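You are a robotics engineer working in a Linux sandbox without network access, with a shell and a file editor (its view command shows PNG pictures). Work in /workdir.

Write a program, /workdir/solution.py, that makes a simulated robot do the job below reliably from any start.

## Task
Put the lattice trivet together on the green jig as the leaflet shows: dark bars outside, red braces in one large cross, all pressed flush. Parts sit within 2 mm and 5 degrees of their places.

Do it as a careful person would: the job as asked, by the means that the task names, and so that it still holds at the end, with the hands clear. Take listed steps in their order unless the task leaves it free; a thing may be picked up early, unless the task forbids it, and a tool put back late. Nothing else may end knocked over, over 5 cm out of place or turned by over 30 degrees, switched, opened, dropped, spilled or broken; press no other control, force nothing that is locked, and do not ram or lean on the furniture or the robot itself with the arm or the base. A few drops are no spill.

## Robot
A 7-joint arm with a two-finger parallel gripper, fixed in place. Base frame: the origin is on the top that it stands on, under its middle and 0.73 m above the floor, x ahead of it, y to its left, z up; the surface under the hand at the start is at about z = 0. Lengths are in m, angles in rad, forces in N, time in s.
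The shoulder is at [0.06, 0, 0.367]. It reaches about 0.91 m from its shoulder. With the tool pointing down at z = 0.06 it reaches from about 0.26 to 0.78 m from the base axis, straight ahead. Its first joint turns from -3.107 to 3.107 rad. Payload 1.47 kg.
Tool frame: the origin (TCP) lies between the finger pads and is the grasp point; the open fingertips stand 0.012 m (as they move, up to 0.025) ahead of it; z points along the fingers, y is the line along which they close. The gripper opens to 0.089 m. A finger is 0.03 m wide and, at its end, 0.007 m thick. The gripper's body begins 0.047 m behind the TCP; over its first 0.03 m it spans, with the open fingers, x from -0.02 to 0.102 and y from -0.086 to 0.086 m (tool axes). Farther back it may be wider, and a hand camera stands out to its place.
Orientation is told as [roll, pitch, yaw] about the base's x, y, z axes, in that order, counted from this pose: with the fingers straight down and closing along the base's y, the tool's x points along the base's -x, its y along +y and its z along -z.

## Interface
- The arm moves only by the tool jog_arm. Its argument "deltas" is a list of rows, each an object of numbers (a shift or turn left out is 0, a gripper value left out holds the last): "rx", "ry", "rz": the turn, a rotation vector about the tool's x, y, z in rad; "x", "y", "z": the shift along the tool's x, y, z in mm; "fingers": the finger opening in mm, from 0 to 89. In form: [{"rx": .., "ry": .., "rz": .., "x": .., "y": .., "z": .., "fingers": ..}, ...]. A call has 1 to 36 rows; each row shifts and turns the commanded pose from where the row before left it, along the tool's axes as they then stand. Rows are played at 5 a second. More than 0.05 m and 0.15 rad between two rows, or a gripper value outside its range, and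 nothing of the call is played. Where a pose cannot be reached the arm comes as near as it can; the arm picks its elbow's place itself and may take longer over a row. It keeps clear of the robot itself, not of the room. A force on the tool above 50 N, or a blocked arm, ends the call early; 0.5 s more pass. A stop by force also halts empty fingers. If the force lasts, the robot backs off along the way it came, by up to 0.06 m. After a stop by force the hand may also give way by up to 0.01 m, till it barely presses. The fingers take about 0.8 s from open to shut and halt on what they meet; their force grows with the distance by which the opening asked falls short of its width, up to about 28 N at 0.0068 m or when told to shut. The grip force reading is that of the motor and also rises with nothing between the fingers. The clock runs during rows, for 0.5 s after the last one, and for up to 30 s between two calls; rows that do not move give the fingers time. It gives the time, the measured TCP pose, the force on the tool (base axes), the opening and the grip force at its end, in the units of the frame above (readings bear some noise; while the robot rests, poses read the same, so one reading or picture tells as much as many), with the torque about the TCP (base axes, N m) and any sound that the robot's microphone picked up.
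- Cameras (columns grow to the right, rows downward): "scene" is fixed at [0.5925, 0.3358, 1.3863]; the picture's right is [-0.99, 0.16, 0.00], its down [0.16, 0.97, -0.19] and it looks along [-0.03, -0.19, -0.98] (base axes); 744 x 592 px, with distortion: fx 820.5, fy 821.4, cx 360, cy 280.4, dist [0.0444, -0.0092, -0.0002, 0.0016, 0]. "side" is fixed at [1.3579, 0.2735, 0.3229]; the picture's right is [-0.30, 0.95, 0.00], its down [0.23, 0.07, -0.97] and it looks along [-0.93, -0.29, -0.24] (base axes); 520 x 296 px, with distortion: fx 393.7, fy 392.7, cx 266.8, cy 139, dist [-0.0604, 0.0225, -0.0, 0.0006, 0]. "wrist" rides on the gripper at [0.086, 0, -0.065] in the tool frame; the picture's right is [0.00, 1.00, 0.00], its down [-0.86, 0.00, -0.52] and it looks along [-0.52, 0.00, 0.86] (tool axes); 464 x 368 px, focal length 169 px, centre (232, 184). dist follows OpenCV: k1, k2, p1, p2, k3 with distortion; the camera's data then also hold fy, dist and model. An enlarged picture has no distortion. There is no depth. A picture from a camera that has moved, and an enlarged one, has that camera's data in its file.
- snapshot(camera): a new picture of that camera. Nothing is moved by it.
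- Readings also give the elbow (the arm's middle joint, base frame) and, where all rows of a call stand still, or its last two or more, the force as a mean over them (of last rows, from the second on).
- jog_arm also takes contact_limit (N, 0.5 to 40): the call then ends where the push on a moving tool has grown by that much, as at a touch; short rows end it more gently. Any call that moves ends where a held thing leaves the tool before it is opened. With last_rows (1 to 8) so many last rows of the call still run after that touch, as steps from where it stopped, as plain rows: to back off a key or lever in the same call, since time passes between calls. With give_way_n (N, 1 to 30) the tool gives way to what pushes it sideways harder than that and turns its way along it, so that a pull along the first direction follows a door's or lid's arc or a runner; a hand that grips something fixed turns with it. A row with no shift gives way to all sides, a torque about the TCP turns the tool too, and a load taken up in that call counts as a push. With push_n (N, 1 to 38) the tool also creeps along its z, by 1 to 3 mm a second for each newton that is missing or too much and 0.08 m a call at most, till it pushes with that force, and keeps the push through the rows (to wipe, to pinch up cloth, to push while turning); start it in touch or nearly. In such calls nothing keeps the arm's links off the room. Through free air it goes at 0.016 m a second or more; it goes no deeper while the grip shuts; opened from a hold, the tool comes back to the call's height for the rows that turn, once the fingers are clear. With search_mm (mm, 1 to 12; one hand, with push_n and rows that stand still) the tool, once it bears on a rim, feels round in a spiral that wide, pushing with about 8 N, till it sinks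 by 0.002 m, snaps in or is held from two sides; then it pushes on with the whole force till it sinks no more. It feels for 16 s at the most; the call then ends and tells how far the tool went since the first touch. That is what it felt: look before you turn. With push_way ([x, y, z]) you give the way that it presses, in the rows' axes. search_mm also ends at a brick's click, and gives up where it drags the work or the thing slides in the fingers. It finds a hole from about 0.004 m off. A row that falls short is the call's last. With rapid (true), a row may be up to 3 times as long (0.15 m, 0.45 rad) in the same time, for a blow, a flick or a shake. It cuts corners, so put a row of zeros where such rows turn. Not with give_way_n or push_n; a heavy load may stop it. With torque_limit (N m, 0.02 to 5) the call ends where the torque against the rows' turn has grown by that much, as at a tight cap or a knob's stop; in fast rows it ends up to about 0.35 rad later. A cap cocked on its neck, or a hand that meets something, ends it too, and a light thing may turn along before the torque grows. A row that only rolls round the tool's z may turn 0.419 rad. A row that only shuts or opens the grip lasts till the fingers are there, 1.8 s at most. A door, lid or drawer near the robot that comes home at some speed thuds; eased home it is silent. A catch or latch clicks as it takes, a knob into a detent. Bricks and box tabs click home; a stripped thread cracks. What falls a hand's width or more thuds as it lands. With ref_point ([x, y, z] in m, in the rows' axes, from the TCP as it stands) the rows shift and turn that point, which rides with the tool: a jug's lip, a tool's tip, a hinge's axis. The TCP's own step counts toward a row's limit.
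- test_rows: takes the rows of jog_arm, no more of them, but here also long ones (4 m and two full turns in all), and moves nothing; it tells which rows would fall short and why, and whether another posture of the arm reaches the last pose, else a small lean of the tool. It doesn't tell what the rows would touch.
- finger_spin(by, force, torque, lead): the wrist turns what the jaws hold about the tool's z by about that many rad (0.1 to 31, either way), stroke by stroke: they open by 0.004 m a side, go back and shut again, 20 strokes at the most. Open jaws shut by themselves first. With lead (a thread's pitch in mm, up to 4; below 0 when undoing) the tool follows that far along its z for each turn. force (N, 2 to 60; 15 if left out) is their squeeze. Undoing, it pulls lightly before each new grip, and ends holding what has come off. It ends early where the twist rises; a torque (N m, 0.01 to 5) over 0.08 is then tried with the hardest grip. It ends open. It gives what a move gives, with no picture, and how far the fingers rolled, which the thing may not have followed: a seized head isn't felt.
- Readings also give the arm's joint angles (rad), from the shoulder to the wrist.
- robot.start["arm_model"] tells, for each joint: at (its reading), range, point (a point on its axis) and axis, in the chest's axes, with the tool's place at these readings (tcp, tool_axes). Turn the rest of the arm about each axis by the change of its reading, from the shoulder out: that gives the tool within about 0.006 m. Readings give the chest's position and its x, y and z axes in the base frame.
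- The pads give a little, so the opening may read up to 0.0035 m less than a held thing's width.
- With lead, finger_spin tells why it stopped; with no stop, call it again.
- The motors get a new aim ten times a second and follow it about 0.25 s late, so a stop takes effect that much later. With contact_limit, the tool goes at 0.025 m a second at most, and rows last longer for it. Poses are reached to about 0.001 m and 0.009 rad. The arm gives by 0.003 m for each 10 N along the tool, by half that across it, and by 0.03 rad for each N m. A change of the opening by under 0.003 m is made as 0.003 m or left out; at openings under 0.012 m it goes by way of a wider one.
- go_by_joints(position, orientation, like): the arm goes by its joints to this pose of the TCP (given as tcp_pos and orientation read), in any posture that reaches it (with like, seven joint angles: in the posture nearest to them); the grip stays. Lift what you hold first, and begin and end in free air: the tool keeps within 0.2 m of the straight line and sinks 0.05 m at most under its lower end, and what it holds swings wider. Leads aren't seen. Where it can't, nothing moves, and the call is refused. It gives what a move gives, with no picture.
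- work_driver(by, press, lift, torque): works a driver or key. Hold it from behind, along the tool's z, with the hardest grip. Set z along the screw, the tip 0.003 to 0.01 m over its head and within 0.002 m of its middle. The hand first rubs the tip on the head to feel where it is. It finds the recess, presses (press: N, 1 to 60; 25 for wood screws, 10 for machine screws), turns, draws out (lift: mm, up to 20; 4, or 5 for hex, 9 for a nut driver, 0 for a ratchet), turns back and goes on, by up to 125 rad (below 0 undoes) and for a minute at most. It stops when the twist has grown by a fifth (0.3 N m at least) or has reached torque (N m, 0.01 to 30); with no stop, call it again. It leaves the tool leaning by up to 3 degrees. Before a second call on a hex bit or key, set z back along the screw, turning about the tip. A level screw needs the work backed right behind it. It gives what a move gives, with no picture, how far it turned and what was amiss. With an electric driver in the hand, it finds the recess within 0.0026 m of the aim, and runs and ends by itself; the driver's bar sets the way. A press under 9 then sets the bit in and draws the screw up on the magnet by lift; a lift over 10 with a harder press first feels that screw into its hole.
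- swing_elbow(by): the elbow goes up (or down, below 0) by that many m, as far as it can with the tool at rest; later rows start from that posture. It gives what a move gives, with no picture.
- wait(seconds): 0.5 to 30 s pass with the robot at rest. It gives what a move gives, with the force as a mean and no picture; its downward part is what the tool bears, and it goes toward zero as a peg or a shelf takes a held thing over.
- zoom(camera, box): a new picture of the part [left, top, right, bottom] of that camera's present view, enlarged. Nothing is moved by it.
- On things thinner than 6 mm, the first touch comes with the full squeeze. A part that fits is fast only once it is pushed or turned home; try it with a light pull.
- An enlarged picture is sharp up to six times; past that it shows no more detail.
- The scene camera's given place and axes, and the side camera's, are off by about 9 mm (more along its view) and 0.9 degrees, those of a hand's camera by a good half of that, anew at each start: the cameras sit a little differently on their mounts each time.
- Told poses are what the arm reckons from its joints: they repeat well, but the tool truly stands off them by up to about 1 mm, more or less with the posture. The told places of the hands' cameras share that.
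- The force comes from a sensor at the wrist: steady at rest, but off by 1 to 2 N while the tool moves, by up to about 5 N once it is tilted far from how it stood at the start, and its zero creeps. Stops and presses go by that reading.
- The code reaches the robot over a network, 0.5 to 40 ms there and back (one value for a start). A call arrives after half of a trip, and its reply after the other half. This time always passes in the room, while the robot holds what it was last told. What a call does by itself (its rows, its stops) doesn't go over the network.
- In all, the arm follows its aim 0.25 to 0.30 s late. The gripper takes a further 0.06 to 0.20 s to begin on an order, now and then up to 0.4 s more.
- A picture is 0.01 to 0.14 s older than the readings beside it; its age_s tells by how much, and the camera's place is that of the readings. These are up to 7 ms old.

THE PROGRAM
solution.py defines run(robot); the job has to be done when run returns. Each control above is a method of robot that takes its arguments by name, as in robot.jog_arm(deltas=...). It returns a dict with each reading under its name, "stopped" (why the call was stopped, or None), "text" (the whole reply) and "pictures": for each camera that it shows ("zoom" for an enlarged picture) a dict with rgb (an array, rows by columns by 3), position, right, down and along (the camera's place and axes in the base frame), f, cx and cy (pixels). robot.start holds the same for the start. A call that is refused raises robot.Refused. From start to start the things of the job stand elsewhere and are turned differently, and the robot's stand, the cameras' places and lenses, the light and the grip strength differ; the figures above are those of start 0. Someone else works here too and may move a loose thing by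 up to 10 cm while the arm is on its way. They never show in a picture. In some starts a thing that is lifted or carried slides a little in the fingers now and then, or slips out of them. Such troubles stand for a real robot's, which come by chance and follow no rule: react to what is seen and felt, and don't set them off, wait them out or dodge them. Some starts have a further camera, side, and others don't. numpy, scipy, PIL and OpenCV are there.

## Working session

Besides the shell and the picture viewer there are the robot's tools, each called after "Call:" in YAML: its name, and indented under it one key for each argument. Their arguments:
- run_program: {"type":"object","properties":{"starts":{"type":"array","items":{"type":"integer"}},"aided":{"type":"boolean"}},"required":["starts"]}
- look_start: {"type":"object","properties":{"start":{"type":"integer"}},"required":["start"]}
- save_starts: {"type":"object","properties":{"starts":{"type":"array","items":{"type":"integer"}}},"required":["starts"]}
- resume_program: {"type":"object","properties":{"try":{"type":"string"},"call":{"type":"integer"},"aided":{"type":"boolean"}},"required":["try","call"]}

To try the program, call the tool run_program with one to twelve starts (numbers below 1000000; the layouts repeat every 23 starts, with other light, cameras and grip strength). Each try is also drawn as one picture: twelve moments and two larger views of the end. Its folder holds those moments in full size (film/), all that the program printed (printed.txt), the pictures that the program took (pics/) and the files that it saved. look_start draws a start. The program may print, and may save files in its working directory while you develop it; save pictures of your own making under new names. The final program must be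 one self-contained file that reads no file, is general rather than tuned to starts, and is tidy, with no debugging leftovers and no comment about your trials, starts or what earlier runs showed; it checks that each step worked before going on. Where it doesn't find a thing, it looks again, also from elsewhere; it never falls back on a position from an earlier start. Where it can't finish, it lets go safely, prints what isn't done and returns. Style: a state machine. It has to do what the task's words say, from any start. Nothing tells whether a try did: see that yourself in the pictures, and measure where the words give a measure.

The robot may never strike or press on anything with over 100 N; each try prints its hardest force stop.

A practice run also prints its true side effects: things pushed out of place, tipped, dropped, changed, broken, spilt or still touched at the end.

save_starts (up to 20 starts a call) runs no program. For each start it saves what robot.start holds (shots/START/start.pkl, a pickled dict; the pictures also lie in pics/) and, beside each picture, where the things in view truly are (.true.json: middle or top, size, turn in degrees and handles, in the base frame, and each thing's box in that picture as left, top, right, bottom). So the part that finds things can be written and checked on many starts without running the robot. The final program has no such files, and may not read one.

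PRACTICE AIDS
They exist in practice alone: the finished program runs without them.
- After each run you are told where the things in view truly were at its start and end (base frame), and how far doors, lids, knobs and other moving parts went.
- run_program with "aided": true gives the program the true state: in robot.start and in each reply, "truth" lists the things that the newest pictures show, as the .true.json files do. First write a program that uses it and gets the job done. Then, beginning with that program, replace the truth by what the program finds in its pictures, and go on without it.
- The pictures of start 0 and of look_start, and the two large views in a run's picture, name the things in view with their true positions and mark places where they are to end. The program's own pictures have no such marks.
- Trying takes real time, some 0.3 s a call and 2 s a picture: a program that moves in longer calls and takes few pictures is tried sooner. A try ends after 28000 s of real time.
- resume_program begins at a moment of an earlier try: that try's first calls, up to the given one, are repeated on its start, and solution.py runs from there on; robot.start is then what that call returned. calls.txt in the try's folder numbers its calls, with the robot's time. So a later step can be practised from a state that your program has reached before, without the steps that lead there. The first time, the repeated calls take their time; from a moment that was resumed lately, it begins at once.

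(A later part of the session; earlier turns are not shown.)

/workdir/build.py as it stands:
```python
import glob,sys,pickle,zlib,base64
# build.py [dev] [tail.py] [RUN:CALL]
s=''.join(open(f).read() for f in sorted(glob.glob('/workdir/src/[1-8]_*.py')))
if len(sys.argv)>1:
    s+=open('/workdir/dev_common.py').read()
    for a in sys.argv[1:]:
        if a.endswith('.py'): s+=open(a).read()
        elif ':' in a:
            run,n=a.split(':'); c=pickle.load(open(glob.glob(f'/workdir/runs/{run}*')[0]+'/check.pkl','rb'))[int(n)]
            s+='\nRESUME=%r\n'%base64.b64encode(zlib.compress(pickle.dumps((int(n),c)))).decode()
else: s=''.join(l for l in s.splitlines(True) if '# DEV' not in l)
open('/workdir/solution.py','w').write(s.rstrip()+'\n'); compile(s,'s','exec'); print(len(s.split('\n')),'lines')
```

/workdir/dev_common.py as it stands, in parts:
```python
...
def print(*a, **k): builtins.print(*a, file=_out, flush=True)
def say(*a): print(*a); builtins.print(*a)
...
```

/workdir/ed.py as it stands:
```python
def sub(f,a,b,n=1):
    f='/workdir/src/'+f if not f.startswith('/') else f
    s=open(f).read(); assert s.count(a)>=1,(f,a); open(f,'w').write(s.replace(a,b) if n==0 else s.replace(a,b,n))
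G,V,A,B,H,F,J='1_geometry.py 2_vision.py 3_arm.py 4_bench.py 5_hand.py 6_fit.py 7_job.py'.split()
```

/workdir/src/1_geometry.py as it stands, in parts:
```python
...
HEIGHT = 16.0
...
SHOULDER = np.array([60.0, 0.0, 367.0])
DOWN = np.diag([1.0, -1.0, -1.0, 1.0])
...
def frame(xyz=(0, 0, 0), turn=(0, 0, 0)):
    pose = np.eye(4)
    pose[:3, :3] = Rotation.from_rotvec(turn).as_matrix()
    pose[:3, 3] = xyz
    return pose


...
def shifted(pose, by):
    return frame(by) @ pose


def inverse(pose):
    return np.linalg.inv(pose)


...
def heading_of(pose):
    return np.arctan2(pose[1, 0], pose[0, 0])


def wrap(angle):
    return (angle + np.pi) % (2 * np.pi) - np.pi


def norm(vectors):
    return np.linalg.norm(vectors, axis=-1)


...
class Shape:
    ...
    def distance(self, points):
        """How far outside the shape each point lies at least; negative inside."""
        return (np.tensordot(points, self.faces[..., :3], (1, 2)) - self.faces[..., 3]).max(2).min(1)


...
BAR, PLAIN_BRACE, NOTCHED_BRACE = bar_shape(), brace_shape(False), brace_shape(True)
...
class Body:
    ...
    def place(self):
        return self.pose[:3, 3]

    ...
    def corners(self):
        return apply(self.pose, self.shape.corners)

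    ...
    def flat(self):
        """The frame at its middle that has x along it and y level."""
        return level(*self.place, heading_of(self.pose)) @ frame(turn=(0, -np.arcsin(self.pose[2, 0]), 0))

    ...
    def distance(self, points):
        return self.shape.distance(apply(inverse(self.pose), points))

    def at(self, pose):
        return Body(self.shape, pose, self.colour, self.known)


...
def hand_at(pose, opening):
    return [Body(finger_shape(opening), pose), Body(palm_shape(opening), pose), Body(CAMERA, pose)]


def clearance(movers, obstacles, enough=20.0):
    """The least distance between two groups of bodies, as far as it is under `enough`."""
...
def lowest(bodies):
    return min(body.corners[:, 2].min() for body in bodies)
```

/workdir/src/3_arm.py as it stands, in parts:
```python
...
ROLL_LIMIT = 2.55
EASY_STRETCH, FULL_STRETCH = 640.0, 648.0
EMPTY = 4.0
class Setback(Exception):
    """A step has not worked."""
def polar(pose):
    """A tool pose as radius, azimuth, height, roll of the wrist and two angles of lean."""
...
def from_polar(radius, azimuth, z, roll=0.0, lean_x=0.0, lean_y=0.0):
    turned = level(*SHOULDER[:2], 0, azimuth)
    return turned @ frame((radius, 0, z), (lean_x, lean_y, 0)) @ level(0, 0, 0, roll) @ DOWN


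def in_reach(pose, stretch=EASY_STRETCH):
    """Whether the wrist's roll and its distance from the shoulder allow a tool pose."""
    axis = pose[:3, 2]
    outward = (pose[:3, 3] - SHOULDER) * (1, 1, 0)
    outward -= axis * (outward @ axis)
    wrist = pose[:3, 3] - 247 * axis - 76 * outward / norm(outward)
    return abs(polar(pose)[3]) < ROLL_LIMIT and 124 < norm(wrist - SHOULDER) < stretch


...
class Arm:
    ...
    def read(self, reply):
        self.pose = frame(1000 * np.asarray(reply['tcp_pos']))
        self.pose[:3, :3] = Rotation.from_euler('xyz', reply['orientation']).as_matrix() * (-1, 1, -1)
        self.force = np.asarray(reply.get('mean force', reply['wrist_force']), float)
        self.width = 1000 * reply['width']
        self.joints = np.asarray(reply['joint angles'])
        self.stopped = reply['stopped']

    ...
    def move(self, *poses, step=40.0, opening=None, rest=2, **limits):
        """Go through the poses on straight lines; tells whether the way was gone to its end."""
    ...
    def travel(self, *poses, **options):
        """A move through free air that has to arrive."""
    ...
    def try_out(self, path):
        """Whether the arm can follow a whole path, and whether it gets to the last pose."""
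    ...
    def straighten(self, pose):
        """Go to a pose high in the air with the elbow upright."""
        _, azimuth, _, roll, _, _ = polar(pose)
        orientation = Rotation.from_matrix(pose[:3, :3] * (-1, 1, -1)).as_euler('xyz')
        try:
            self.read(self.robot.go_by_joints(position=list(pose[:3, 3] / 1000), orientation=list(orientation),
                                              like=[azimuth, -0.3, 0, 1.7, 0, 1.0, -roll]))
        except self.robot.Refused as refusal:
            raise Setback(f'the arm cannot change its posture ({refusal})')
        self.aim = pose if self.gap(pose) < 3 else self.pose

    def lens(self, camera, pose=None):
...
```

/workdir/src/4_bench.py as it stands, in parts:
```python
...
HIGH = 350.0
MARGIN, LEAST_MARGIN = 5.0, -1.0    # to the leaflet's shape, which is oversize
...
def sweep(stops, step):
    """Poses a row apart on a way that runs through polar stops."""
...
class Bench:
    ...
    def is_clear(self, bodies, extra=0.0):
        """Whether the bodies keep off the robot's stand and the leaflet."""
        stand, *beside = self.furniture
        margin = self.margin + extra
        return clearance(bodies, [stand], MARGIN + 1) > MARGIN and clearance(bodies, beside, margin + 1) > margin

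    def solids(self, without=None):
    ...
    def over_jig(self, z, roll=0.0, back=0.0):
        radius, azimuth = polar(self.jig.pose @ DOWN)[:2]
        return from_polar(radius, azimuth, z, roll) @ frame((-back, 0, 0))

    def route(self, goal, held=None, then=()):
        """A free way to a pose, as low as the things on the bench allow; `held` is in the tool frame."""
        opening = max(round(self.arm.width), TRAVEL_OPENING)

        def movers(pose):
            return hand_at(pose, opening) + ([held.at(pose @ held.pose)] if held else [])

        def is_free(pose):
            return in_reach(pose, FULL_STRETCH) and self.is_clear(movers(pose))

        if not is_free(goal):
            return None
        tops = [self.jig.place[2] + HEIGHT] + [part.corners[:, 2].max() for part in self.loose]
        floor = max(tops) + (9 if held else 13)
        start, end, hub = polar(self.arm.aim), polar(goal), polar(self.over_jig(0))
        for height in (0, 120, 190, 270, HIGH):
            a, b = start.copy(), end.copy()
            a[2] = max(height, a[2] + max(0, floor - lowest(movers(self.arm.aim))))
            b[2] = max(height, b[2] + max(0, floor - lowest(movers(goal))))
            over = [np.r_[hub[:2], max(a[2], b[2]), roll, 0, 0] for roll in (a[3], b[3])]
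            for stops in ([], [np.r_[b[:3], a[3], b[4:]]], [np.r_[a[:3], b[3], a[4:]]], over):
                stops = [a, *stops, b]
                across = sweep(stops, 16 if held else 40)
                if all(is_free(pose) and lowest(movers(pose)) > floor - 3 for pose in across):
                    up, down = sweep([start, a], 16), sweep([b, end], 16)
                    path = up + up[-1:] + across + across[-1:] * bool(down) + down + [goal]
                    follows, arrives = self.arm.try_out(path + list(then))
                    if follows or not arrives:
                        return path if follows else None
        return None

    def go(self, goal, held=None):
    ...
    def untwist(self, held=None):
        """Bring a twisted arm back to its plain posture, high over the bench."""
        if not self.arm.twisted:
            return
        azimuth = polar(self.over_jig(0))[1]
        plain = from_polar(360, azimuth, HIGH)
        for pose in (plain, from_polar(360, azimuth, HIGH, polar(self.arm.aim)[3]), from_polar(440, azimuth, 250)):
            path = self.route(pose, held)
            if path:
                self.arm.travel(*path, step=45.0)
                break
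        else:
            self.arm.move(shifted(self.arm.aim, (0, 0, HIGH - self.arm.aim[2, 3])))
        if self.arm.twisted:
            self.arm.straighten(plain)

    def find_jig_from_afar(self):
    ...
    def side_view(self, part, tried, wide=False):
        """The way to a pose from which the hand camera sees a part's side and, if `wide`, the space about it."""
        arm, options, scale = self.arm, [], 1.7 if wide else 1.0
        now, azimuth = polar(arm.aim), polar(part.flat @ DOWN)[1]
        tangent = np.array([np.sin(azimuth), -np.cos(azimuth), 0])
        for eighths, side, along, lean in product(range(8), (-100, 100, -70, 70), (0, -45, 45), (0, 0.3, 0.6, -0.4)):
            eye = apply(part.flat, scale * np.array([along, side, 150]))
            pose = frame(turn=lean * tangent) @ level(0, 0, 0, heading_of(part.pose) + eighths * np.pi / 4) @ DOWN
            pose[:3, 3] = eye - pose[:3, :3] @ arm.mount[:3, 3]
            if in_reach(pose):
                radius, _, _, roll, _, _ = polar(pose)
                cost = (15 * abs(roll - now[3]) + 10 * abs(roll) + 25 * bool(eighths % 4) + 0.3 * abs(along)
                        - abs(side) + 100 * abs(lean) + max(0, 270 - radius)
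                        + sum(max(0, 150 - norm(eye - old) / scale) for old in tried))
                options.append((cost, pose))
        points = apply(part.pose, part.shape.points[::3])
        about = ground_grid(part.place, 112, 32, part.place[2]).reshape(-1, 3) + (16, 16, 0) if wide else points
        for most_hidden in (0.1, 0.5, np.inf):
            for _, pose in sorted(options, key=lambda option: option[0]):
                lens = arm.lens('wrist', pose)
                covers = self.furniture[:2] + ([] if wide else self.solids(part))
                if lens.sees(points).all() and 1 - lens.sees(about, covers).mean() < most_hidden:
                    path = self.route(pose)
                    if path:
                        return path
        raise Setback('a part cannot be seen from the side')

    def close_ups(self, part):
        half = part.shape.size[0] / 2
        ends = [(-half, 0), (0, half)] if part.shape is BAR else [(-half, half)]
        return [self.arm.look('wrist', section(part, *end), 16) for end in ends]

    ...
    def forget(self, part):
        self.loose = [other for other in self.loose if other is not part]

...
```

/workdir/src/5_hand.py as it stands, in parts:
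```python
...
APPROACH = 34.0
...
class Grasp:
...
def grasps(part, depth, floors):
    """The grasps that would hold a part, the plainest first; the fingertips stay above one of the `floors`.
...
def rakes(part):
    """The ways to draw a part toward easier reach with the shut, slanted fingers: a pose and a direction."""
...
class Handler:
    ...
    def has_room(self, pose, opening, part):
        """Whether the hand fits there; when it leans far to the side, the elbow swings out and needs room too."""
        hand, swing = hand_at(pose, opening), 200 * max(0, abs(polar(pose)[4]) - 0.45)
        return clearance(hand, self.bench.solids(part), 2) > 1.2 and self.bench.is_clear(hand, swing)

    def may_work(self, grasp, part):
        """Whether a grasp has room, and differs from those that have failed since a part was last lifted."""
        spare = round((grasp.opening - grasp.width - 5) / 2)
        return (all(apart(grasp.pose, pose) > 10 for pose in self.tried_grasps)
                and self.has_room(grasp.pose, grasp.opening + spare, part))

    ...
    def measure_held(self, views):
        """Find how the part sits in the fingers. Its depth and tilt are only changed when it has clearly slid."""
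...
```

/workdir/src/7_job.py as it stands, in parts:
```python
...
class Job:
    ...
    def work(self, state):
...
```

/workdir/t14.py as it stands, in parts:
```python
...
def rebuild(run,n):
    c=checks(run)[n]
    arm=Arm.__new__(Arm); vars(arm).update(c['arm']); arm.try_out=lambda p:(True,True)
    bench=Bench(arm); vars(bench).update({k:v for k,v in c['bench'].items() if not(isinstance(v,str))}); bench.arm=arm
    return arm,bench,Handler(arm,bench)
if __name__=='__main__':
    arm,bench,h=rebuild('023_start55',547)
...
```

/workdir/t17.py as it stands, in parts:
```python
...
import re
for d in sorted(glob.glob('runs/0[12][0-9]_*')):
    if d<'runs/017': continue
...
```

```bash
cd /workdir && grep -n "" runs/028_start46/log.txt | sed -n '/CHECKPOINT 319/,+48p' | cut -c1-260; grep -c rake runs/02*/log.txt | grep -v ":0"; grep -h "    rake" runs/0*/log.txt
```

```text
336:CHECKPOINT 319
337:STATE take 5
338:   #320 test would fall short: row 18 (row 18: the arm would meet the robot's body; short by 0.004 m and 0.0 rad; no clear posture reaches the last pose from here; it does with the tool turned by [-0.192, 0.157, 0
339:   #321 test would fall short: row 20 (row 20: the arm would meet the robot's body; short by 0.004 m and 0.0 rad; no clear posture reaches the last pose from here; it does with the tool turned by [-0.035, 0.262, 0
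340:   #323 jog n25  [199.2  40.9  65.7] F [0.4, 0.0, 0.3] w 19.8 M [0.02, 0.04, -0.02] q [ 1.5 -0.3 -1.6  3.1 -1.   0.4  2.3] t 465.6  {'mean force': [0.57, 0.18, 0.13]}
341:    grasp [137.954   0.286  31.841  -1.734   0.031   0.189] 20 [-86.     -4.049  23.903]
342:    refit dark 0.78 0.045 1.0 [0.339 1.09  0.159]
343:   #326 jog n12  [195.1  40.4  48.1] F [0.1, -0.2, 0.4] w 19.8 M [0.03, 0.01, -0.02] q [ 1.9 -0.3 -2.2  3.1 -1.3  0.3  2.6] t 468.8  {'mean force': [0.13, -0.11, 0.25]}
344:   #327 jog n10 {'contact_limit': 6} [192.   39.9  31.8] F [0.2, -0.1, 0.3] w 19.8 M [0.02, 0.04, -0.02] q [ 2.  -0.5 -2.3  3.  -1.6  0.4  2.7] t 471.4  {'mean force': [0.32, -0.22, 0.31]}
345:   #328 jog n1  [192.   39.9  31.7] F [0.2, -0.2, 0.4] w 12.2 M [0.01, 0.01, -0.01] q [ 2.  -0.5 -2.3  3.  -1.6  0.4  2.7] t 472.6  {'mean force': [0.23, -0.19, 0.72]}
346:   #329 jog n7  [192.   39.2  61.8] F [0.3, 0.0, 0.0] w 12.2 M [-0.02, 0.03, -0.01] q [ 1.5 -0.2 -1.7  3.1 -1.   0.3  2.3] t 474.6  {'mean force': [0.33, 0.12, 0.1]}
347:    held SLID far 0.54 0.87 11.17 ends 1.0 [-80.353  -0.079  24.289] d [ 5.735 -0.079  0.679] [  1.397 106.581   6.632]
348:STATE insert 5
349:STATE set_down 5
350:   #333 jog n36  [395.   61.8  69.9] F [0.1, 0.1, -0.1] w 12.2 M [-0.03, 0.02, -0.02] q [ 2.3 -0.4 -2.3  2.6 -1.   0.3  2.8] t 483.6  
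351:   #334 jog n11  [327.   80.7  44.2] F [-0.1, -0.3, -0.2] w 12.2 M [0.02, 0.0, -0.02] q [ 2.7 -0.4 -2.8  2.8 -1.3  0.   3. ] t 486.4  {'mean force': [0.06, -0.46, -0.37]}
352:    held same  0.85 0.87 -0.55 ends 1.0 [-78.949   0.065  23.001] d [ 1.404  0.144 -1.288] [0.307 7.354 0.84 ]
353:   #337 jog n1  [327.   80.7  44.2] F [-0.1, -0.3, -0.3] w 12.2 M [0.03, -0.01, -0.02] q [ 2.7 -0.4 -2.8  2.8 -1.3  0.   3. ] t 487.6  
354:   #338 jog n15 {'contact_limit': 4} [326.1  80.5  31.5] F [0.6, -0.3, 1.0] w 12.2 M [0.01, 0.03, -0.01] q [ 3.  -0.4 -2.7  2.9  0.7 -0.2  1.5] t 491.8 stopped in row 8: touch 
355:    down 7.5423527386531966
356:   #339 jog n3  [327.1  80.7  56.4] F [0.2, -0.2, 0.0] w 12.2 M [0.0, 0.04, -0.02] q [ 3.1 -0.2 -2.7  2.9  0.7 -0.   1.5] t 493.0  {'mean force': [-0.16, -0.07, 0.12]}
357:Setback: the place on the bench is not free.
358:STATE recover 5
359:   #341 jog n25  [421.    1.8 349. ] F [0.1, 0.0, 0.0] w 12.2 M [0.0, -0.01, -0.02] q [ 2.5  0.5 -2.6  2.3  0.3  1.2 -0.2] t 498.6  {'mean force': [0.05, -0.12, 0.17]}
360:Setback: the arm cannot change its posture (it found no way there; nothing moved).
361:STATE recover 5
362:   #344 jog n4  [420.    1.1 350.6] F [0.2, 0.1, 0.0] w 12.2 M [-0.02, 0.02, -0.01] q [ 2.5  0.5 -2.6  2.4  0.3  1.2 -0.3] t 500.0  {'mean force': [0.15, 0.05, 0.0]}
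363:Setback: the arm cannot change its posture (it found no way there; nothing moved).
364:STATE recover 5
365:   #347 jog n3  [420.    1.1 350.6] F [0.1, 0.1, -0.1] w 12.2 M [-0.02, 0.0, -0.01] q [ 2.5  0.5 -2.6  2.4  0.3  1.2 -0.3] t 501.3  {'mean force': [0.15, 0.09, -0.04]}
366:Setback: the arm cannot change its posture (it found no way there; nothing moved).
367:STATE recover 5
368:   #350 jog n3  [420.    1.  350.6] F [0.1, 0.1, 0.0] w 12.2 M [-0.02, 0.0, -0.01] q [ 2.5  0.5 -2.6  2.4  0.3  1.2 -0.3] t 502.5  {'mean force': [0.13, 0.09, -0.05]}
369:Setback: the arm cannot change its posture (it found no way there; nothing moved).
370:STATE recover 5
371:   #353 jog n3  [420.    1.1 350.6] F [0.1, 0.2, -0.2] w 12.2 M [-0.03, 0.0, -0.02] q [ 2.5  0.5 -2.6  2.4  0.3  1.2 -0.3] t 503.8  {'mean force': [0.13, 0.1, -0.03]}
372:Setback: the arm cannot change its posture (it found no way there; nothing moved).
373:STATE recover 5
374:   #356 jog n3  [420.    1.1 350.6] F [0.1, 0.0, -0.1] w 12.2 M [0.0, 0.01, -0.02] q [ 2.5  0.5 -2.6  2.4  0.3  1.2 -0.3] t 505.0  {'mean force': [0.13, 0.1, -0.05]}
375:Setback: the arm cannot change its posture (it found no way there; nothing moved).
376:STATE recover 5
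377:   #359 jog n3  [420.    1.1 350.6] F [0.2, 0.2, 0.0] w 12.2 M [-0.02, 0.02, -0.02] q [ 2.5  0.5 -2.6  2.4  0.3  1.2 -0.3] t 506.2  {'mean force': [0.13, 0.09, -0.07]}
378:Setback: the arm cannot change its posture (it found no way there; nothing moved).
379:STATE recover 5
380:   #362 jog n3  [420.    1.1 350.6] F [0.1, 0.0, 0.0] w 12.2 M [0.0, 0.0, -0.02] q [ 2.5  0.5 -2.6  2.4  0.3  1.2 -0.3] t 507.5  {'mean force': [0.14, 0.07, -0.03]}
381:Setback: the arm cannot change its posture (it found no way there; nothing moved).
382:STATE recover 5
383:   #365 jog n3  [420.    1.1 350.6] F [0.1, 0.1, -0.1] w 12.2 M [-0.02, 0.0, -0.02] q [ 2.5  0.5 -2.6  2.4  0.3  1.2 -0.3] t 508.7  {'mean force': [0.14, 0.07, -0.03]}
384:Setback: the arm cannot change its posture (it found no way there; nothing moved).
runs/021_start48/log.txt:1
runs/023_start58/log.txt:2
runs/028_start48/log.txt:2
runs/028_start51/log.txt:1
runs/028_start53/log.txt:1
    rake [833.313  -0.503  32.005  -1.49    0.071  -0.877] 60
    rake [832.738  -0.466  33.085  -1.538   0.03   -0.88 ] 60
    rake [820.09   -0.221  34.912  -1.007   0.151  -0.645] 90
    rake [809.842  -0.231  28.79   -0.999   0.157  -0.643] 90
    rake [833.675  -0.502  32.895  -1.502   0.061  -0.878] 60
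    rake [832.423  -0.466  33.073  -1.538   0.029  -0.88 ] 60
    rake [805.126  -1.007  28.747  -1.174   0.042  -0.661] 90
    rake [809.404  -0.483  28.21   -1.065   0.113  -0.653] 90
```

```bash
cd /workdir && cp -r src src_bak6 && cat > e.py <<'EOF'
from ed import *
sub(A,"EASY_STRETCH, FULL_STRETCH = 640.0, 648.0","LEAST_STRETCH, EASY_STRETCH, FULL_STRETCH = 145.0, 640.0, 648.0")
sub(A,'''def in_reach(pose, stretch=EASY_STRETCH):
    """Whether the wrist's roll and its distance from the shoulder allow a tool pose."""
    axis = pose[:3, 2]
    outward = (pose[:3, 3] - SHOULDER) * (1, 1, 0)
    outward -= axis * (outward @ axis)
    wrist = pose[:3, 3] - 247 * axis - 76 * outward / norm(outward)
    return abs(polar(pose)[3]) < ROLL_LIMIT and 124 < norm(wrist - SHOULDER) < stretch
''','''def wrist_of(pose):
    """Where the wrist lies from the shoulder at a tool pose."""
    axis = pose[:3, 2]
    outward = (pose[:3, 3] - SHOULDER) * (1, 1, 0)
    outward -= axis * (outward @ axis)
    return pose[:3, 3] - 247 * axis - 76 * outward / norm(outward) - SHOULDER


def in_reach(pose, stretch=EASY_STRETCH):
    """Whether the wrist's roll and its distance from the shoulder allow a tool pose."""
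    return abs(polar(pose)[3]) < ROLL_LIMIT and LEAST_STRETCH < norm(wrist_of(pose)) < stretch
''')
sub(B,'''        if not is_free(goal):
            return None
        tops = [self.jig.place[2] + HEIGHT] + [part.corners[:, 2].max() for part in self.loose]
        floor = max(tops) + (9 if held else 13)
        start, end, hub = polar(self.arm.aim), polar(goal), polar(self.over_jig(0))
        for height in (0, 120, 190, 270, HIGH):
            a, b = start.copy(), end.copy()
            a[2] = max(height, a[2] + max(0, floor - lowest(movers(self.arm.aim))))
            b[2] = max(height, b[2] + max(0, floor - lowest(movers(goal))))
            over = [np.r_[hub[:2], max(a[2], b[2]), roll, 0, 0] for roll in (a[3], b[3])]
            for stops in ([], [np.r_[b[:3], a[3], b[4:]]], [np.r_[a[:3], b[3], a[4:]]], over):
                stops = [a, *stops, b]
                across = sweep(stops, 16 if held else 40)
                if all(is_free(pose) and lowest(movers(pose)) > floor - 3 for pose in across):
                    up, down = sweep([start, a], 16), sweep([b, end], 16)
                    path = up + up[-1:] + across + across[-1:] * bool(down) + down + [goal]
                    follows, arrives = self.arm.try_out(path + list(then))
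                    if follows or not arrives:
                        return path if follows else None
        return None
''','''        def above(pose):
            """The nearest stop over the things on the bench from which the wrist can rise past the shoulder."""
            outward, upward = LEAST_STRETCH + 10 - norm(wrist_of(pose)[:2]), floor - lowest(movers(pose))
            return polar(pose) + (max(0, outward), 0, max(0, upward), 0, 0, 0)

        def paths():
            first, last, hub = above(self.arm.aim), above(goal), polar(self.over_jig(0))
            for height in (0, 120, 190, 270, HIGH):
                a, b = (np.r_[stop[:2], max(height, stop[2]), stop[3:]] for stop in (first, last))
                up, down = sweep([polar(self.arm.aim), first, a], 16), sweep([b, last, polar(goal)], 16)
                over = [np.r_[hub[:2], max(a[2], b[2]), roll, 0, 0] for roll in (a[3], b[3])]
                for stops in ([], [np.r_[b[:3], a[3], b[4:]]], [np.r_[a[:3], b[3], a[4:]]], over):
                    across = sweep([a, *stops, b], 16 if held else 40)
                    if all(is_free(pose) and lowest(movers(pose)) > floor - 3 for pose in across):
                        yield up + up[-1:] + across + across[-1:] * bool(down) + down + [goal]

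        if not is_free(goal):
            return None
        tops = [self.jig.place[2] + HEIGHT] + [part.corners[:, 2].max() for part in self.loose]
        floor = max(tops) + (9 if held else 13)
        for path in islice(paths(), 12):
            follows, arrives = self.arm.try_out(path + list(then))
            if follows or not arrives:
                return path if follows else None
        return None
''')
sub(B,'''        if not self.arm.twisted:
            return
        azimuth = polar(self.over_jig(0))[1]
        plain = from_polar(360, azimuth, HIGH)
        for pose in (plain, from_polar(360, azimuth, HIGH, polar(self.arm.aim)[3]), from_polar(440, azimuth, 250)):
            path = self.route(pose, held)
            if path:
                self.arm.travel(*path, step=45.0)
                break
        else:
            self.arm.move(shifted(self.arm.aim, (0, 0, HIGH - self.arm.aim[2, 3])))
        if self.arm.twisted:
            self.arm.straighten(plain)
''','''        arm, azimuth = self.arm, polar(self.over_jig(0))[1]
        for radius in takewhile(lambda _: arm.twisted, (360, 470, 530)):
            plain = from_polar(radius, azimuth, HIGH)
            goals = plain, from_polar(radius, azimuth, HIGH, polar(arm.aim)[3]), from_polar(440, azimuth, 250)
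            path = next(filter(None, (self.route(goal, held) for goal in goals)), None)
            arm.move(*path or [shifted(arm.aim, (0, 0, HIGH - arm.aim[2, 3]))], step=45.0)
            if arm.twisted and arm.pose[2, 3] > 200:
                with suppress(arm.robot.Refused):
                    arm.straighten(plain)
''')
sub(A,'''        try:
            self.read(self.robot.go_by_joints(position=list(pose[:3, 3] / 1000), orientation=list(orientation),
                                              like=[azimuth, -0.3, 0, 1.7, 0, 1.0, -roll]))
        except self.robot.Refused as refusal:
            raise Setback(f'the arm cannot change its posture ({refusal})')
''','''        self.read(self.robot.go_by_joints(position=list(pose[:3, 3] / 1000), orientation=list(orientation),
                                          like=[azimuth, -0.3, 0, 1.7, 0, 1.0, -roll]))
''')
sub(H,'''            if in_reach(pose):
                yield Grasp(pose''','''            if in_reach(pose) and in_reach(shifted(pose, (0, 0, APPROACH)), FULL_STRETCH):
                yield Grasp(pose''')
EOF
python3 e.py && python3 build.py dev && cat lib.py && cat > t18.py <<'EOF'
exec(open('t14.py').read().split("if __name__")[0])
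import re,time
seen=[]
for d in sorted(glob.glob('runs/0[12][0-9]_*'))[::-1]:
    if d<'runs/020': continue
    try: L=open(d+'/log.txt').read().split('\n')
    except: continue
    n=None
    for i,l in enumerate(L):
        if l.startswith('CHECKPOINT'): n=int(l.split()[1])
        if l.startswith('    grasp ['):
            p=np.array(l[l.index('[')+1:l.index(']')].split(),float)
            if p[0]<225 and n:
                pose=from_polar(*p)
                try: arm,bench,h=rebuild(d[5:],n)
                except Exception as e: continue
                bench.margin=MARGIN
                part=min(bench.loose,key=lambda b:b.distance(pose[None,:3,3]+25*pose[:3,2])[0])
                if not part.known or any(norm(part.place-s)<8 for s in seen): continue
                seen.append(part.place)
                t=time.time()
                roomy=(g for g in grasps(part,7.5 if part.shape is BAR else 6,(bench.ground,bench.jig.place[2]+16)) if h.may_work(g,part))
                g=next((g for g in islice(roomy,30) if bench.route(g.pose@frame((0,0,-34)))),None)
                k=next((k for k in rakes(part) if h.has_room(k[0],0,part)),None)
                print(d[5:],n,part.colour,'r %d'%polar(part.flat@DOWN)[0],'hd %.2f'%wrap(heading_of(part.pose)-polar(part.flat@DOWN)[1]),'old',p[[0,3,4,5]].round(2),'new',g and (polar(g.pose)[[0,3,4,5]].round(2),'wd %d stand %d shift %d'%(norm(wrist_of(g.pose)),clearance(hand_at(g.pose,g.opening),bench.furniture[:1],60),(inverse(part.flat)@g.pose)[0,3])),'rake',k and polar(k[0])[[0,3,4,5]].round(2),'%.1fs'%(time.time()-t))
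EOF
python3 t18.py
```

```text
1960 lines
import glob,pickle,time,sys
exec(''.join(open(f).read() for f in sorted(glob.glob('/workdir/src/[1-8]_*.py'))))
from mont import mont
np.set_printoptions(precision=3,suppress=True,linewidth=170)
def draw(view,bodies,others=(),text=''):
    im=np.clip(view.rgb[:,:,::-1],0,255).astype(np.uint8).copy()
    for b in bodies:
        t=trace_edges(view,b,[o for o in list(bodies)+list(others) if o is not b],1.0,False)
        if t:
            for p in view.project(t[0]): cv2.circle(im,tuple(np.round(p*16).astype(int)),14,(0,255,255),-1,shift=4)
    cv2.putText(im,text,(3,14),0,0.5,(255,255,255),1); return im
def load(run):
    d=f'/workdir/runs/{run}'; d=d if glob.glob(d) else sorted(glob.glob(d+'*'))[0]; V=[]
    for p in pickle.load(open(d+'/log.pkl','rb')):
        p['rgb']=cv2.imdecode(p['jpg'],1); T=p['carrier']
        hand=[Body(finger_shape(p['w'],1.5),T),Body(palm_shape(p['w']),T)] if p['cam']=='wrist' else []
        v=View(p,p['gains'],T,p['mount'],hand); v.n=p['n']; v.cam=p['cam']; v.info=p; V.append(v)
    return V
def bgr(v,text=''):
    im=np.clip(v.rgb[:,:,::-1],0,255).astype(np.uint8).copy(); cv2.putText(im,text,(3,14),0,0.5,(0,255,255),1); return im
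SH=globals()
def thaw(o):
    if isinstance(o, tuple) and o and o[0] in ('@shape','@body'): return SH[o[1]] if o[0] == '@shape' else Body(thaw(o[1]), *o[2:])
    if isinstance(o, list): return [thaw(x) for x in o]
    if isinstance(o, dict): return {k: thaw(x) for k, x in o.items()}
    return o
def rundir(run): return sorted(glob.glob(f'/workdir/runs/{run}*'))[0]
def checks(run): return {n:thaw(c) for n,c in pickle.load(open(rundir(run)+'/check.pkl','rb')).items()}
028_start57 310 light r 187 hd 1.23 old [188.9    1.22  -0.    -0.  ] new (array([221.33,   0.93,  -0.  ,  -0.  ]), 'wd 169 stand 40 shift 70') rake [183.83   1.22   0.21   0.58] 0.1s
028_start55 269 dark r 146 hd 0.57 old [192.19   0.42   0.     0.  ] new (array([223.62,   0.36,   0.  ,   0.  ]), 'wd 171 stand 60 shift 86') rake [144.06   0.54   0.53   0.32] 0.1s
028_start55 315 light r 196 hd 1.50 old [197.04   1.48   0.     0.  ] new (array([213.76,   1.16,   0.  ,  -0.  ]), 'wd 162 stand 60 shift 70') rake [192.5    1.49   0.05   0.62] 0.1s
028_start55 340 light r 164 hd 1.46 old [194.12   1.    -0.     0.  ] new (array([195.56,   0.99,  -0.11,   0.07]), 'wd 164 stand 60 shift 88') rake [160.29   1.45   0.07   0.62] 0.1s
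028_start55 530 red r 219 hd -2.27 old [219.57   0.87  -0.     0.  ] new (array([219.57,   0.87,  -0.  ,   0.  ]), 'wd 167 stand 27 shift 0') rake None 0.1s
028_start54 225 dark r 108 hd 1.26 old [160.99   0.72  -0.01   0.16] new (array([161.54,   0.7 ,  -0.17,   0.2 ]), 'wd 165 stand 6 shift 90') rake [104.58   1.25   0.2    0.59] 0.1s
028_start54 293 light r 195 hd 1.50 old [195.73   1.49   0.     0.  ] new (array([212.18,   1.17,   0.  ,   0.  ]), 'wd 161 stand 58 shift 69') rake [191.18   1.5    0.04   0.62] 0.1s
028_start54 468 red r 192 hd -2.62 old [192.14   0.52  -0.     0.  ] new (array([194.62,   0.51,  -0.06,   0.11]), 'wd 168 stand 27 shift -2') rake [190.53   0.5    0.54   0.3 ] 0.1s
028_start52 245 light r 212 hd 2.33 old [210.97   2.32   0.     0.  ] new (array([215.08,  -0.81,   0.  ,   0.  ]), 'wd 163 stand 60 shift -2') rake [209.92  -0.8   -0.43   0.45] 0.1s
028_start52 651 red r 219 hd 0.94 old [219.04   0.94   0.     0.  ] new (array([219.04,   0.94,   0.  ,   0.  ]), 'wd 166 stand 23 shift 0') rake [216.35   0.94   0.37   0.5 ] 0.0s
028_start52 803 red r 195 hd 1.80 old [195.35  -1.34   0.    -0.  ] new (array([200.49,  -1.25,   0.12,   0.04]), 'wd 162 stand 27 shift -18') rake [192.14  -1.34  -0.14   0.6 ] 0.0s
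028_start51 147 light r 216 hd 2.01 old [217.84  -1.12   0.    -0.  ] new (array([217.84,  -1.12,   0.  ,  -0.  ]), 'wd 166 stand 60 shift -3') rake [212.67  -1.12  -0.27   0.56] 0.1s
028_start50 374 dark r 121 hd 1.51 old [127.    -1.6    0.01   0.29] new (array([149.62,  -1.01,  -0.15,   0.24]), 'wd 162 stand 9 shift -86') rake [116.99   1.51   0.04   0.62] 0.3s
028_start48 43 dark r 214 hd 2.41 old [216.67  -0.72   0.     0.  ] new (array([216.67,  -0.72,   0.  ,   0.  ]), 'wd 165 stand 60 shift -2') rake [211.57  -0.71  -0.47   0.41] 0.1s
028_start48 100 dark r 156 hd 2.10 old [187.84  -0.8   -0.    -0.  ] new (array([212.98,  -0.68,  -0.  ,  -0.  ]), 'wd 162 stand 60 shift -85') rake [152.32  -1.02  -0.32   0.53] 0.1s
028_start46 319 dark r 170 hd 0.88 old [137.95  -1.73   0.03   0.19] new (array([160.68,  -2.11,   0.15,   0.25]), 'wd 172 stand 6 shift -26') rake [167.58   0.87   0.4    0.47] 0.4s
023_start58 164 light r 169 hd 2.28 old [206.83  -0.67   0.    -0.  ] new (array([221.2 ,  -0.62,   0.  ,  -0.  ]), 'wd 168 stand 60 shift -69') rake [166.04  -0.85  -0.41   0.46] 0.1s
023_start50 359 light r 185 hd 1.52 old [188.8    1.38   0.    -0.  ] new (array([190.84,   1.38,   0.02,   0.09]), 'wd 159 stand 50 shift 26') rake [181.31   1.52   0.04   0.62] 0.1s
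023_start49 220 dark r 180 hd 0.91 old [185.62   0.91   0.12   0.15] new (array([185.62,   0.91,   0.12,   0.15]), 'wd 171 stand 7 shift 2') rake [177.2    0.9    0.39   0.49] 0.2s
023_start49 253 light r 218 hd 1.29 old [219.03   1.28  -0.    -0.  ] new (array([219.03,   1.28,  -0.  ,  -0.  ]), 'wd 166 stand 60 shift 3') rake [214.05   1.29   0.17   0.59] 0.1s
023_start49 281 light r 178 hd 1.51 old [189.03   1.24  -0.     0.  ] new (array([196.8 ,   1.14,  -0.12,   0.06]), 'wd 162 stand 40 shift 72') rake [174.49   1.51   0.04   0.62] 0.1s
023_start49 417 red r 137 hd -2.91 old [155.66   0.2   -0.03   0.13] new (array([150.08,   0.21,  -0.05,   0.25]), 'wd 159 stand 11 shift -13') rake [142.34   0.28   0.54   0.38] 0.1s
021_start54 243 dark r 129 hd 1.95 old [181.36  -0.72   0.09   0.1 ] new (array([183.03,  -0.72,   0.17,   0.2 ]), 'wd 183 stand 18 shift -90') rake [122.48  -1.15  -0.45   0.48] 0.1s
021_start54 270 dark r 127 hd 2.24 old [193.06  -0.55  -0.     0.  ] new (array([195.34,  -0.54,   0.07,   0.11]), 'wd 169 stand 23 shift -88') rake [125.91  -0.89  -0.47   0.58] 0.1s
020_start55 469 light r 185 hd 1.41 old [190.79   1.28   0.    -0.  ] new (array([215.83,   1.01,   0.  ,  -0.  ]), 'wd 164 stand 60 shift 86') rake [180.75   1.41   0.1    0.61] 0.1s
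```

```bash
cd /workdir && cat > e.py <<'EOF'
from ed import *
sub(B,'''        stand, *beside = self.furniture
        margin = self.margin + extra
        return clearance(bodies, [stand], MARGIN + 1) > MARGIN and clearance(bodies, beside, margin + 1) > margin
''','''        stand, *beside = self.furniture
        return all(clearance(bodies, others, margin + 1) > margin
                   for others, margin in (([stand], self.margin + 7), (beside, self.margin + extra)))
''')
EOF
python3 e.py; python3 t18.py | cut -c1-200 | grep -v "stand [2-9][0-9]"
cat > tail_untwist.py <<'EOF'

def main(job, state):
    arm = job.arm
    arm.read(arm.robot.wait(seconds=0.5)); arm.aim = arm.pose; arm.opening = 0.0; arm.gripping = True
    job.bench.untwist()
    say('joints', arm.joints, arm.twisted)
EOF
python3 build.py dev tail_untwist.py 028_start46:319
```

```text
028_start54 225 dark r 108 hd 1.26 old [160.99   0.72  -0.01   0.16] new (array([162.46,   0.74,   0.06,   0.22]), 'wd 163 stand 14 shift 88') rake [106.23   1.27  -0.02   0.66] 0.2s
028_start50 374 dark r 121 hd 1.51 old [127.    -1.6    0.01   0.29] new (array([143.3 ,  -1.11,  -0.01,   0.31]), 'wd 165 stand 12 shift -72') rake [116.99   1.51   0.04   0.62] 0.4s
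028_start46 319 dark r 170 hd 0.88 old [137.95  -1.73   0.03   0.19] new (array([142.78,  -1.84,   0.2 ,   0.24]), 'wd 160 stand 13 shift -72') rake [167.58   0.87   0.4    0.47] 0.7s
023_start49 220 dark r 180 hd 0.91 old [185.62   0.91   0.12   0.15] new (array([187.15,   0.92,   0.17,   0.23]), 'wd 192 stand 13 shift 2') rake [177.2    0.9    0.39   0.49] 0.3s
023_start49 417 red r 137 hd -2.91 old [155.66   0.2   -0.03   0.13] new (array([157.92,   0.2 ,  -0.05,   0.25]), 'wd 166 stand 15 shift -21') rake None 0.1s
021_start54 243 dark r 129 hd 1.95 old [181.36  -0.72   0.09   0.1 ] new (array([183.03,  -0.72,   0.17,   0.2 ]), 'wd 183 stand 18 shift -90') rake [115.88  -1.39  -0.32   0.58] 0.2s
1968 lines
```

Call:
resume_program:
  try: "028_start46"
  call: 341

```text
start 46: the program ran to its end; ended at 509 s after 11 calls; force stops 0; side effects: kumiko high3 is still touched; picture: runs/029_start46/film.png
truly, at the start (base frame, m): 
truly, at the end (base frame, m): 
joints [ 2.417 -0.265 -2.321  1.737 -0.202  1.23   0.141] True
placed 5 real 13 cpu 0 calls 330 pics 0 t 509
```

```bash
cd /workdir && cat runs/029_start46/log.txt | cut -c1-250; tail -12 runs/029_start46/calls.txt | cut -c1-300; grep -h "go_ n0" runs/02[038]*/log.txt -B1 | grep -v "^--" | awk '{print}' | sed 's/F \[.*q \[/q [/' | cut -c1-140 | tail -70
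```

```text
   #320 wai n0 {'seconds': 0.5} [420.9   1.5 349. ] F [0.1, -0.1, 0.0] w 12.2 M [0.01, 0.0, -0.01] q [ 2.5  0.5 -2.6  2.3  0.3  1.2 -0.2] t 499.6  {'mean force': [0.08, -0.08, 0.0]}
   #321 wai n0 {'seconds': 0.5} [420.9   1.5 349. ] F [0.0, -0.1, 0.0] w 12.2 M [0.02, -0.02, -0.02] q [ 2.5  0.5 -2.6  2.3  0.3  1.2 -0.2] t 500.7  {'mean force': [0.09, -0.08, 0.0]}
   #323 jog n4  [419.4   1.7 350.7] F [0.0, -0.1, -0.1] w 12.2 M [0.02, -0.01, -0.02] q [ 2.5  0.5 -2.6  2.4  0.3  1.2 -0.3] t 502.1  {'mean force': [0.0, -0.03, -0.06]}
   #326 jog n6  [530.4   2.5 350.6] F [0.2, 0.0, -0.2] w 12.2 M [0.0, 0.01, -0.02] q [ 2.4  0.  -2.4  2.   0.   1.2 -0. ] t 503.9  {'mean force': [0.48, -0.03, -0.02]}
   #327 go_ n0  [530.    2.1 350.4] F [0.0, 0.0, 0.1] w 12.2 M [0.0, -0.01, -0.02] q [ 2.4  0.  -2.4  2.   0.   1.2 -0. ] t 507.4  
   #329 jog n5  [589.9   2.2 349.8] F [0.0, 0.0, 0.0] w 12.2 M [0.0, -0.02, -0.01] q [ 2.4 -0.3 -2.3  1.7 -0.2  1.2  0.1] t 509.0  {'mean force': [0.35, -0.08, 0.32]}
joints [ 2.417 -0.265 -2.321  1.737 -0.202  1.23   0.141] True
placed 5 real 13 cpu 0 calls 330 pics 0 t 509
339 493.0 s jog_arm
340 493.0 s test_rows
341 498.6 s jog_arm
342 499.6 s wait
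343 500.7 s wait
344 500.7 s test_rows
345 502.1 s jog_arm
346 502.1 s test_rows
347 503.9 s jog_arm
348 507.4 s go_by_joints
349 507.4 s test_rows
350 509.0 s jog_arm
   #3 go_ n0  [488.9  15.4 349.9] q [ 0.1 -0.1 -0.   2.1 -0.   1.2  0. ] t 5.5  
   #147 jog n17  [420.    1.6 350.6] q [ 2.3  0.5 -2.4  2.3  0.4  1.2 -0.3] t 203.5  {'mean force': [-0.53, 0.26, 0.69]}
   #148 go_ n0  [419.8   1.7 349.9] q [ 0.  -0.4 -0.   2.4  0.   1.2 -0. ] t 207.2  
   #180 jog n33  [420.5   1.7 350.1] q [-1.2 -0.8  1.   2.3  0.6  1.4 -0.6] t 262.9  {'mean force': [-0.23, 0.34, 0.6]}
   #181 go_ n0  [420.    1.5 350.2] q [ 0.  -0.4  0.   2.4  0.   1.2 -0. ] t 265.1  
   #1 jog n4  [461.1  40.3 349.5] q [ 1.4 -0.6 -1.1  2.2 -0.6  1.3 -2.5] t 1.4  {'mean force': [-0.26, -0.01, 0.3]}
   #3 go_ n0  [ 528.5 -144.8  349.8] q [-0.1  0.1 -0.2  1.9  0.   1.2 -0. ] t 5.1  
   #129 jog n18  [406.3 -97.9 350. ] q [ 1.2 -1.1 -1.   2.3 -0.8  1.6  0.8] t 166.7  {'mean force': [-0.24, -0.01, 0.04]}
   #130 go_ n0  [406.4 -97.5 349.7] q [-0.3 -0.4 -0.   2.4 -0.   1.2  0. ] t 169.1  
   #304 jog n12  [407.8 -98.2 351.1] q [-1.4  0.7  1.7  1.9  2.4 -1.4 -2.4] t 419.2  {'mean force': [0.05, 0.43, -0.47]}
   #305 go_ n0  [406.4 -98.  350.2] q [-0.3 -0.4 -0.   2.4  0.   1.2 -0. ] t 424.7  
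   #648 jog n25  [406.  -98.6 349.8] q [-2.6  0.5  2.4  2.3 -0.3  1.2  0.3] t 939.9  {'mean force': [-0.02, 0.19, -0.6]}
   #649 go_ n0  [406.6 -97.3 349.8] q [-0.3 -0.4  0.   2.4 -0.   1.2  0. ] t 943.9  
   #841 jog n21  [406.4 -97.8 349.6] q [ 2.1  0.5 -2.5  2.3  0.3  1.2 -0.3] t 1225.2  {'mean force': [-0.14, 0.22, -0.54]}
   #842 go_ n0  [406.2 -97.5 350.1] q [-0.3 -0.4 -0.   2.4 -0.   1.2  0. ] t 1228.9  
   #1007 jog n22  [406.9 -98.  350.6] q [ 2.3  0.4 -2.7  2.3  0.2  1.2 -0.2] t 1495.1  {'mean force': [0.26, 0.12, -0.74]}
   #1008 go_ n0  [406.1 -97.4 350.2] q [-0.3 -0.4 -0.   2.4 -0.   1.2  0. ] t 1499.4  
   #1203 jog n29  [407.6 -97.3 350.1] q [-2.6  0.5  2.4  2.3 -0.3  1.2  0.3] t 1830.2  {'mean force': [0.08, 0.02, -0.65]}
   #1204 go_ n0  [406.9 -98.  349.9] q [-0.3 -0.4 -0.   2.4 -0.   1.2  0. ] t 1833.7  
   #1 jog n3  [421.1 125.1 349.6] q [ 1.3 -0.5 -0.8  2.3 -0.4  1.2 -2.5] t 1.2  {'mean force': [-0.05, 0.03, -0.06]}
   #3 go_ n0  [487.8  -4.6 350. ] q [ 0.  -0.2 -0.   2.1 -0.   1.2  0. ] t 5.0  
   #89 jog n13  [419.9   1.6 350.1] q [-1.1  0.5  1.5  1.9  2.6 -1.3 -2.6] t 118.5  {'mean force': [0.02, -0.07, 0.82]}
   #90 go_ n0  [419.9   1.2 350. ] q [ 0.  -0.4  0.   2.4  0.   1.2 -0. ] t 123.2  
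   #102 jog n16  [419.7   1.3 349.4] q [ 1.1 -0.7 -0.9  2.3 -0.5  1.3  0.5] t 135.9  {'mean force': [-0.54, -0.22, 0.39]}
   #103 go_ n0  [420.3   2.1 350.1] q [ 0.  -0.4  0.   2.4 -0.   1.2  0. ] t 137.9  
   #1 jog n4  [ 194.8 -426.1  350.2] q [-1.3 -0.1  0.   2.1  0.   1.2  1.9] t 1.4  {'mean force': [-0.33, 0.12, 0.73]}
   #3 go_ n0  [ 298.5 -228.1  350. ] q [-0.8 -0.5  0.   2.4  0.   1.2  0. ] t 4.5  
   #5 go_ n0  [ 277.1 -372.1  349.8] q [-1.  -0.1 -0.   2.1 -0.   1.2  0. ] t 6.5  
   #509 jog n26  [ 242.9 -309.4  349.1] q [-3.1  0.7  2.2  2.3 -0.5  1.3  0.5] t 758.0  {'mean force': [-0.22, 0.59, 0.89]}
   #510 go_ n0  [ 245.  -308.9  350.5] q [-1.  -0.4 -0.   2.4  0.   1.2  0. ] t 761.4  
   #1 jog n5  [ 329.2 -210.4  350.2] q [-0.8 -0.5  0.2  2.4  0.1  1.2  2.4] t 1.7  {'mean force': [-0.4, 0.48, 0.44]}
   #3 go_ n0  [ 453.3 -127.2  350.4] q [-0.3 -0.2 -0.   2.2  0.   1.2  0. ] t 5.3  
   #409 jog n10  [ 402.  -112.1  349.5] q [ 1.9  0.6 -2.3  2.3  0.4  1.3 -0.4] t 585.7  {'mean force': [0.37, -0.13, -0.1], 'stops so far': 
   #410 go_ n0  [ 401.6 -112.4  349.8] q [-0.3 -0.4 -0.   2.4 -0.   1.2  0. ] t 589.4  {'stops so far': 1}
   #698 jog n13  [ 402.5 -113.5  350.4] q [ 1.6  0.7 -2.2  2.3  0.6  1.4 -0.5] t 1052.2  {'mean force': [0.18, -0.24, -0.1], 'stops so far':
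   #699 go_ n0  [ 401.9 -112.5  350.2] q [-0.3 -0.4 -0.   2.4 -0.   1.2  0. ] t 1055.5  {'stops so far': 1}
   #1 jog n3  [  91.8 -467.9  349.7] q [-1.5 -0.  -0.   2.   0.   1.2  1.6] t 1.2  {'mean force': [0.01, 0.11, -0.05]}
   #3 go_ n0  [ 371.  -290.5  349.9] q [-0.7 -0.2 -0.   2.1 -0.   1.2  0. ] t 3.9  
   #45 jog n22  [ 330.9 -238.2  351.2] q [ 1.7  0.5 -2.5  2.3  0.3  1.2 -0.3] t 56.0  {'mean force': [-0.15, 0.19, 0.43]}
   #46 go_ n0  [ 330.3 -237.1  350.1] q [-0.7 -0.4 -0.   2.4 -0.   1.2  0. ] t 59.6  
   #84 jog n13  [ 330.4 -236.   349.5] q [-1.8  0.8  1.7  1.9  2.4 -1.4 -2.3] t 116.9  {'mean force': [-0.14, -0.16, 0.52]}
   #85 go_ n0  [ 330.5 -237.2  349.8] q [-0.7 -0.4 -0.   2.4 -0.   1.2  0. ] t 121.5  
   #1002 jog n7  [ 331.  -237.9  351. ] q [-2.7  0.7  2.2  2.3 -0.6  1.4  0.5] t 1488.0  {'mean force': [0.12, -0.99, -1.18]}
   #1003 go_ n0  [ 330.2 -237.2  350.9] q [-0.7 -0.4 -0.   2.4 -0.   1.2  0. ] t 1491.9  
   #1052 jog n28  [ 331.5 -236.6  350.2] q [-2.7  0.7  2.2  2.3 -0.5  1.3  0.5] t 1557.0  {'mean force': [0.22, -0.58, -1.25]}
   #1053 go_ n0  [ 330.6 -237.7  350.3] q [-0.7 -0.4 -0.   2.4 -0.   1.2  0. ] t 1560.4  
   #1 jog n3  [453.6 281.7 350.4] q [ 0.4  0.   0.2  1.9 -0.   1.2 -2.5] t 1.2  {'mean force': [-0.26, -0.18, 0.41]}
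   #3 go_ n0  [450.1  20.5 350.4] q [ 0.  -0.3  0.   2.3  0.   1.2 -0. ] t 4.8  
   #322 jog n16  [420.2  -0.7 350.2] q [ 1.7  1.  -2.1  2.3  0.8  1.6 -0.7] t 441.3  {'mean force': [-0.39, -0.2, -0.49]}
   #323 go_ n0  [419.6   1.5 350. ] q [ 0.  -0.4 -0.   2.4  0.   1.2  0. ] t 444.8  
   #482 jog n10  [419.    1.4 349.9] q [ 1.4 -1.  -1.   2.3 -0.8  1.5  0.7] t 687.8  {'mean force': [-0.9, -0.64, -0.34]}
   #483 go_ n0  [419.8   1.4 349.2] q [ 0.  -0.4  0.   2.4  0.   1.2  0. ] t 690.1  
   #1 jog n4  [ 131.  -396.7  350.2] q [-1.5 -0.2  0.1  2.2  0.   1.2  1.7] t 1.4  {'mean force': [-0.13, 0.36, 0.41]}
   #3 go_ n0  [ 322.9 -298.6  349.6] q [-0.9 -0.3  0.   2.2  0.   1.2 -0. ] t 4.2  
   #289 jog n13  [ 320.  -247.   349.9] q [ 0.4  0.8 -1.8  1.9 -2.4 -1.5  2.3] t 396.1  {'mean force': [0.02, -0.02, 0.42]}
   #290 go_ n0  [ 320.7 -247.7  350. ] q [-0.7 -0.4 -0.   2.4 -0.   1.2  0. ] t 400.5  
   #577 jog n20  [ 321.7 -248.2  350.4] q [ 0.8 -1.2 -1.   2.3 -0.9  1.7  0.8] t 839.6  {'mean force': [0.27, -0.1, -0.01]}
   #578 go_ n0  [ 320.8 -247.7  349.9] q [-0.7 -0.4 -0.   2.4 -0.   1.2  0. ] t 842.1  
   #683 jog n28  [ 320.9 -246.9  349.6] q [ 0.4 -0.7 -0.9  2.3 -0.6  1.4  0.5] t 1026.4  {'mean force': [0.36, -0.37, -0.1]}
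   #684 go_ n0  [ 320.8 -248.2  349.4] q [-0.7 -0.4 -0.   2.4 -0.   1.2  0. ] t 1028.5  
   #1 jog n3  [ 133.8 -433.6  350.6] q [-1.4 -0.1  0.   2.1  0.   1.2  1.7] t 1.2  {'mean force': [-0.17, 0.3, 0.38]}
   #3 go_ n0  [ 362.6 -268.4  350.3] q [-0.7 -0.2  0.   2.2  0.   1.2 -0. ] t 4.1  
   #1051 jog n26  [ 331.3 -236.4  350.1] q [ 1.8  0.5 -2.6  2.4  0.2  1.2 -0.2] t 1667.0  {'mean force': [0.68, 0.22, 0.57]}
   #1052 go_ n0  [ 330.5 -237.8  350. ] q [-0.7 -0.4 -0.   2.4 -0.   1.2  0. ] t 1670.8  
   #1221 jog n16  [ 331.3 -236.   349.3] q [ 1.5  0.6 -2.4  2.3  0.4  1.3 -0.4] t 1959.7  {'mean force': [0.55, 0.52, 0.68]}
   #1222 go_ n0  [ 330.4 -237.4  350.4] q [-0.7 -0.4 -0.   2.4 -0.   1.2  0. ] t 1964.7  
   #1 jog n4  [ 355.9 -212.4  349.7] q [-0.9 -0.4  0.2  2.3  0.1  1.2  2.4] t 1.4  {'mean force': [-0.83, 0.58, -0.05]}
   #3 go_ n0  [445.1  33.1 349.5] q [ 0.1 -0.3  0.   2.3  0.   1.2 -0. ] t 5.0  
   #337 jog n15  [416.8  43.3 349.8] q [ 1.8  1.  -2.1  2.3  0.8  1.6 -0.7] t 473.9  {'mean force': [-0.57, -0.1, 0.07]}
   #338 go_ n0  [417.2  42.7 349.8] q [ 0.1 -0.4 -0.   2.4  0.   1.2 -0. ] t 477.4  
```

```bash
cd /workdir && cat > tail_untwist.py <<'EOF'

def main(job, state):
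    arm = job.arm
    arm.read(arm.robot.wait(seconds=0.5)); arm.aim = arm.pose; arm.opening = 0.0; arm.gripping = True
    part = min((p for p in job.bench.loose if p.colour == 'dark'), key=lambda p: norm(p.place - (200, 100, 0)))
    job.bench.forget(part)
    job.handler.held = part.at(frame((-79, 0, 23), (0, 0.11, 0)))
    job.handler.measure_held(job.bench.close_ups(job.handler.carried))
    job.steps = job.steps[:7]
    job.work(job.recover)
    say('joints', arm.joints, arm.twisted)
EOF
python3 build.py dev tail_untwist.py 028_start46:319
```

```text
1973 lines
```

Call:
resume_program:
  try: "028_start46"
  call: 341

```text
start 46: the program ran to its end; ended at 977 s after 324 calls; force stops 0; side effects: none; picture: runs/030_start46/film.png
truly, at the start (base frame, m): 
truly, at the end (base frame, m): 
joints [ 2.464 -0.59  -2.403  1.965 -0.552  0.799  0.375] True
placed 5 real 581 cpu 55 calls 643 pics 2 t 976
```

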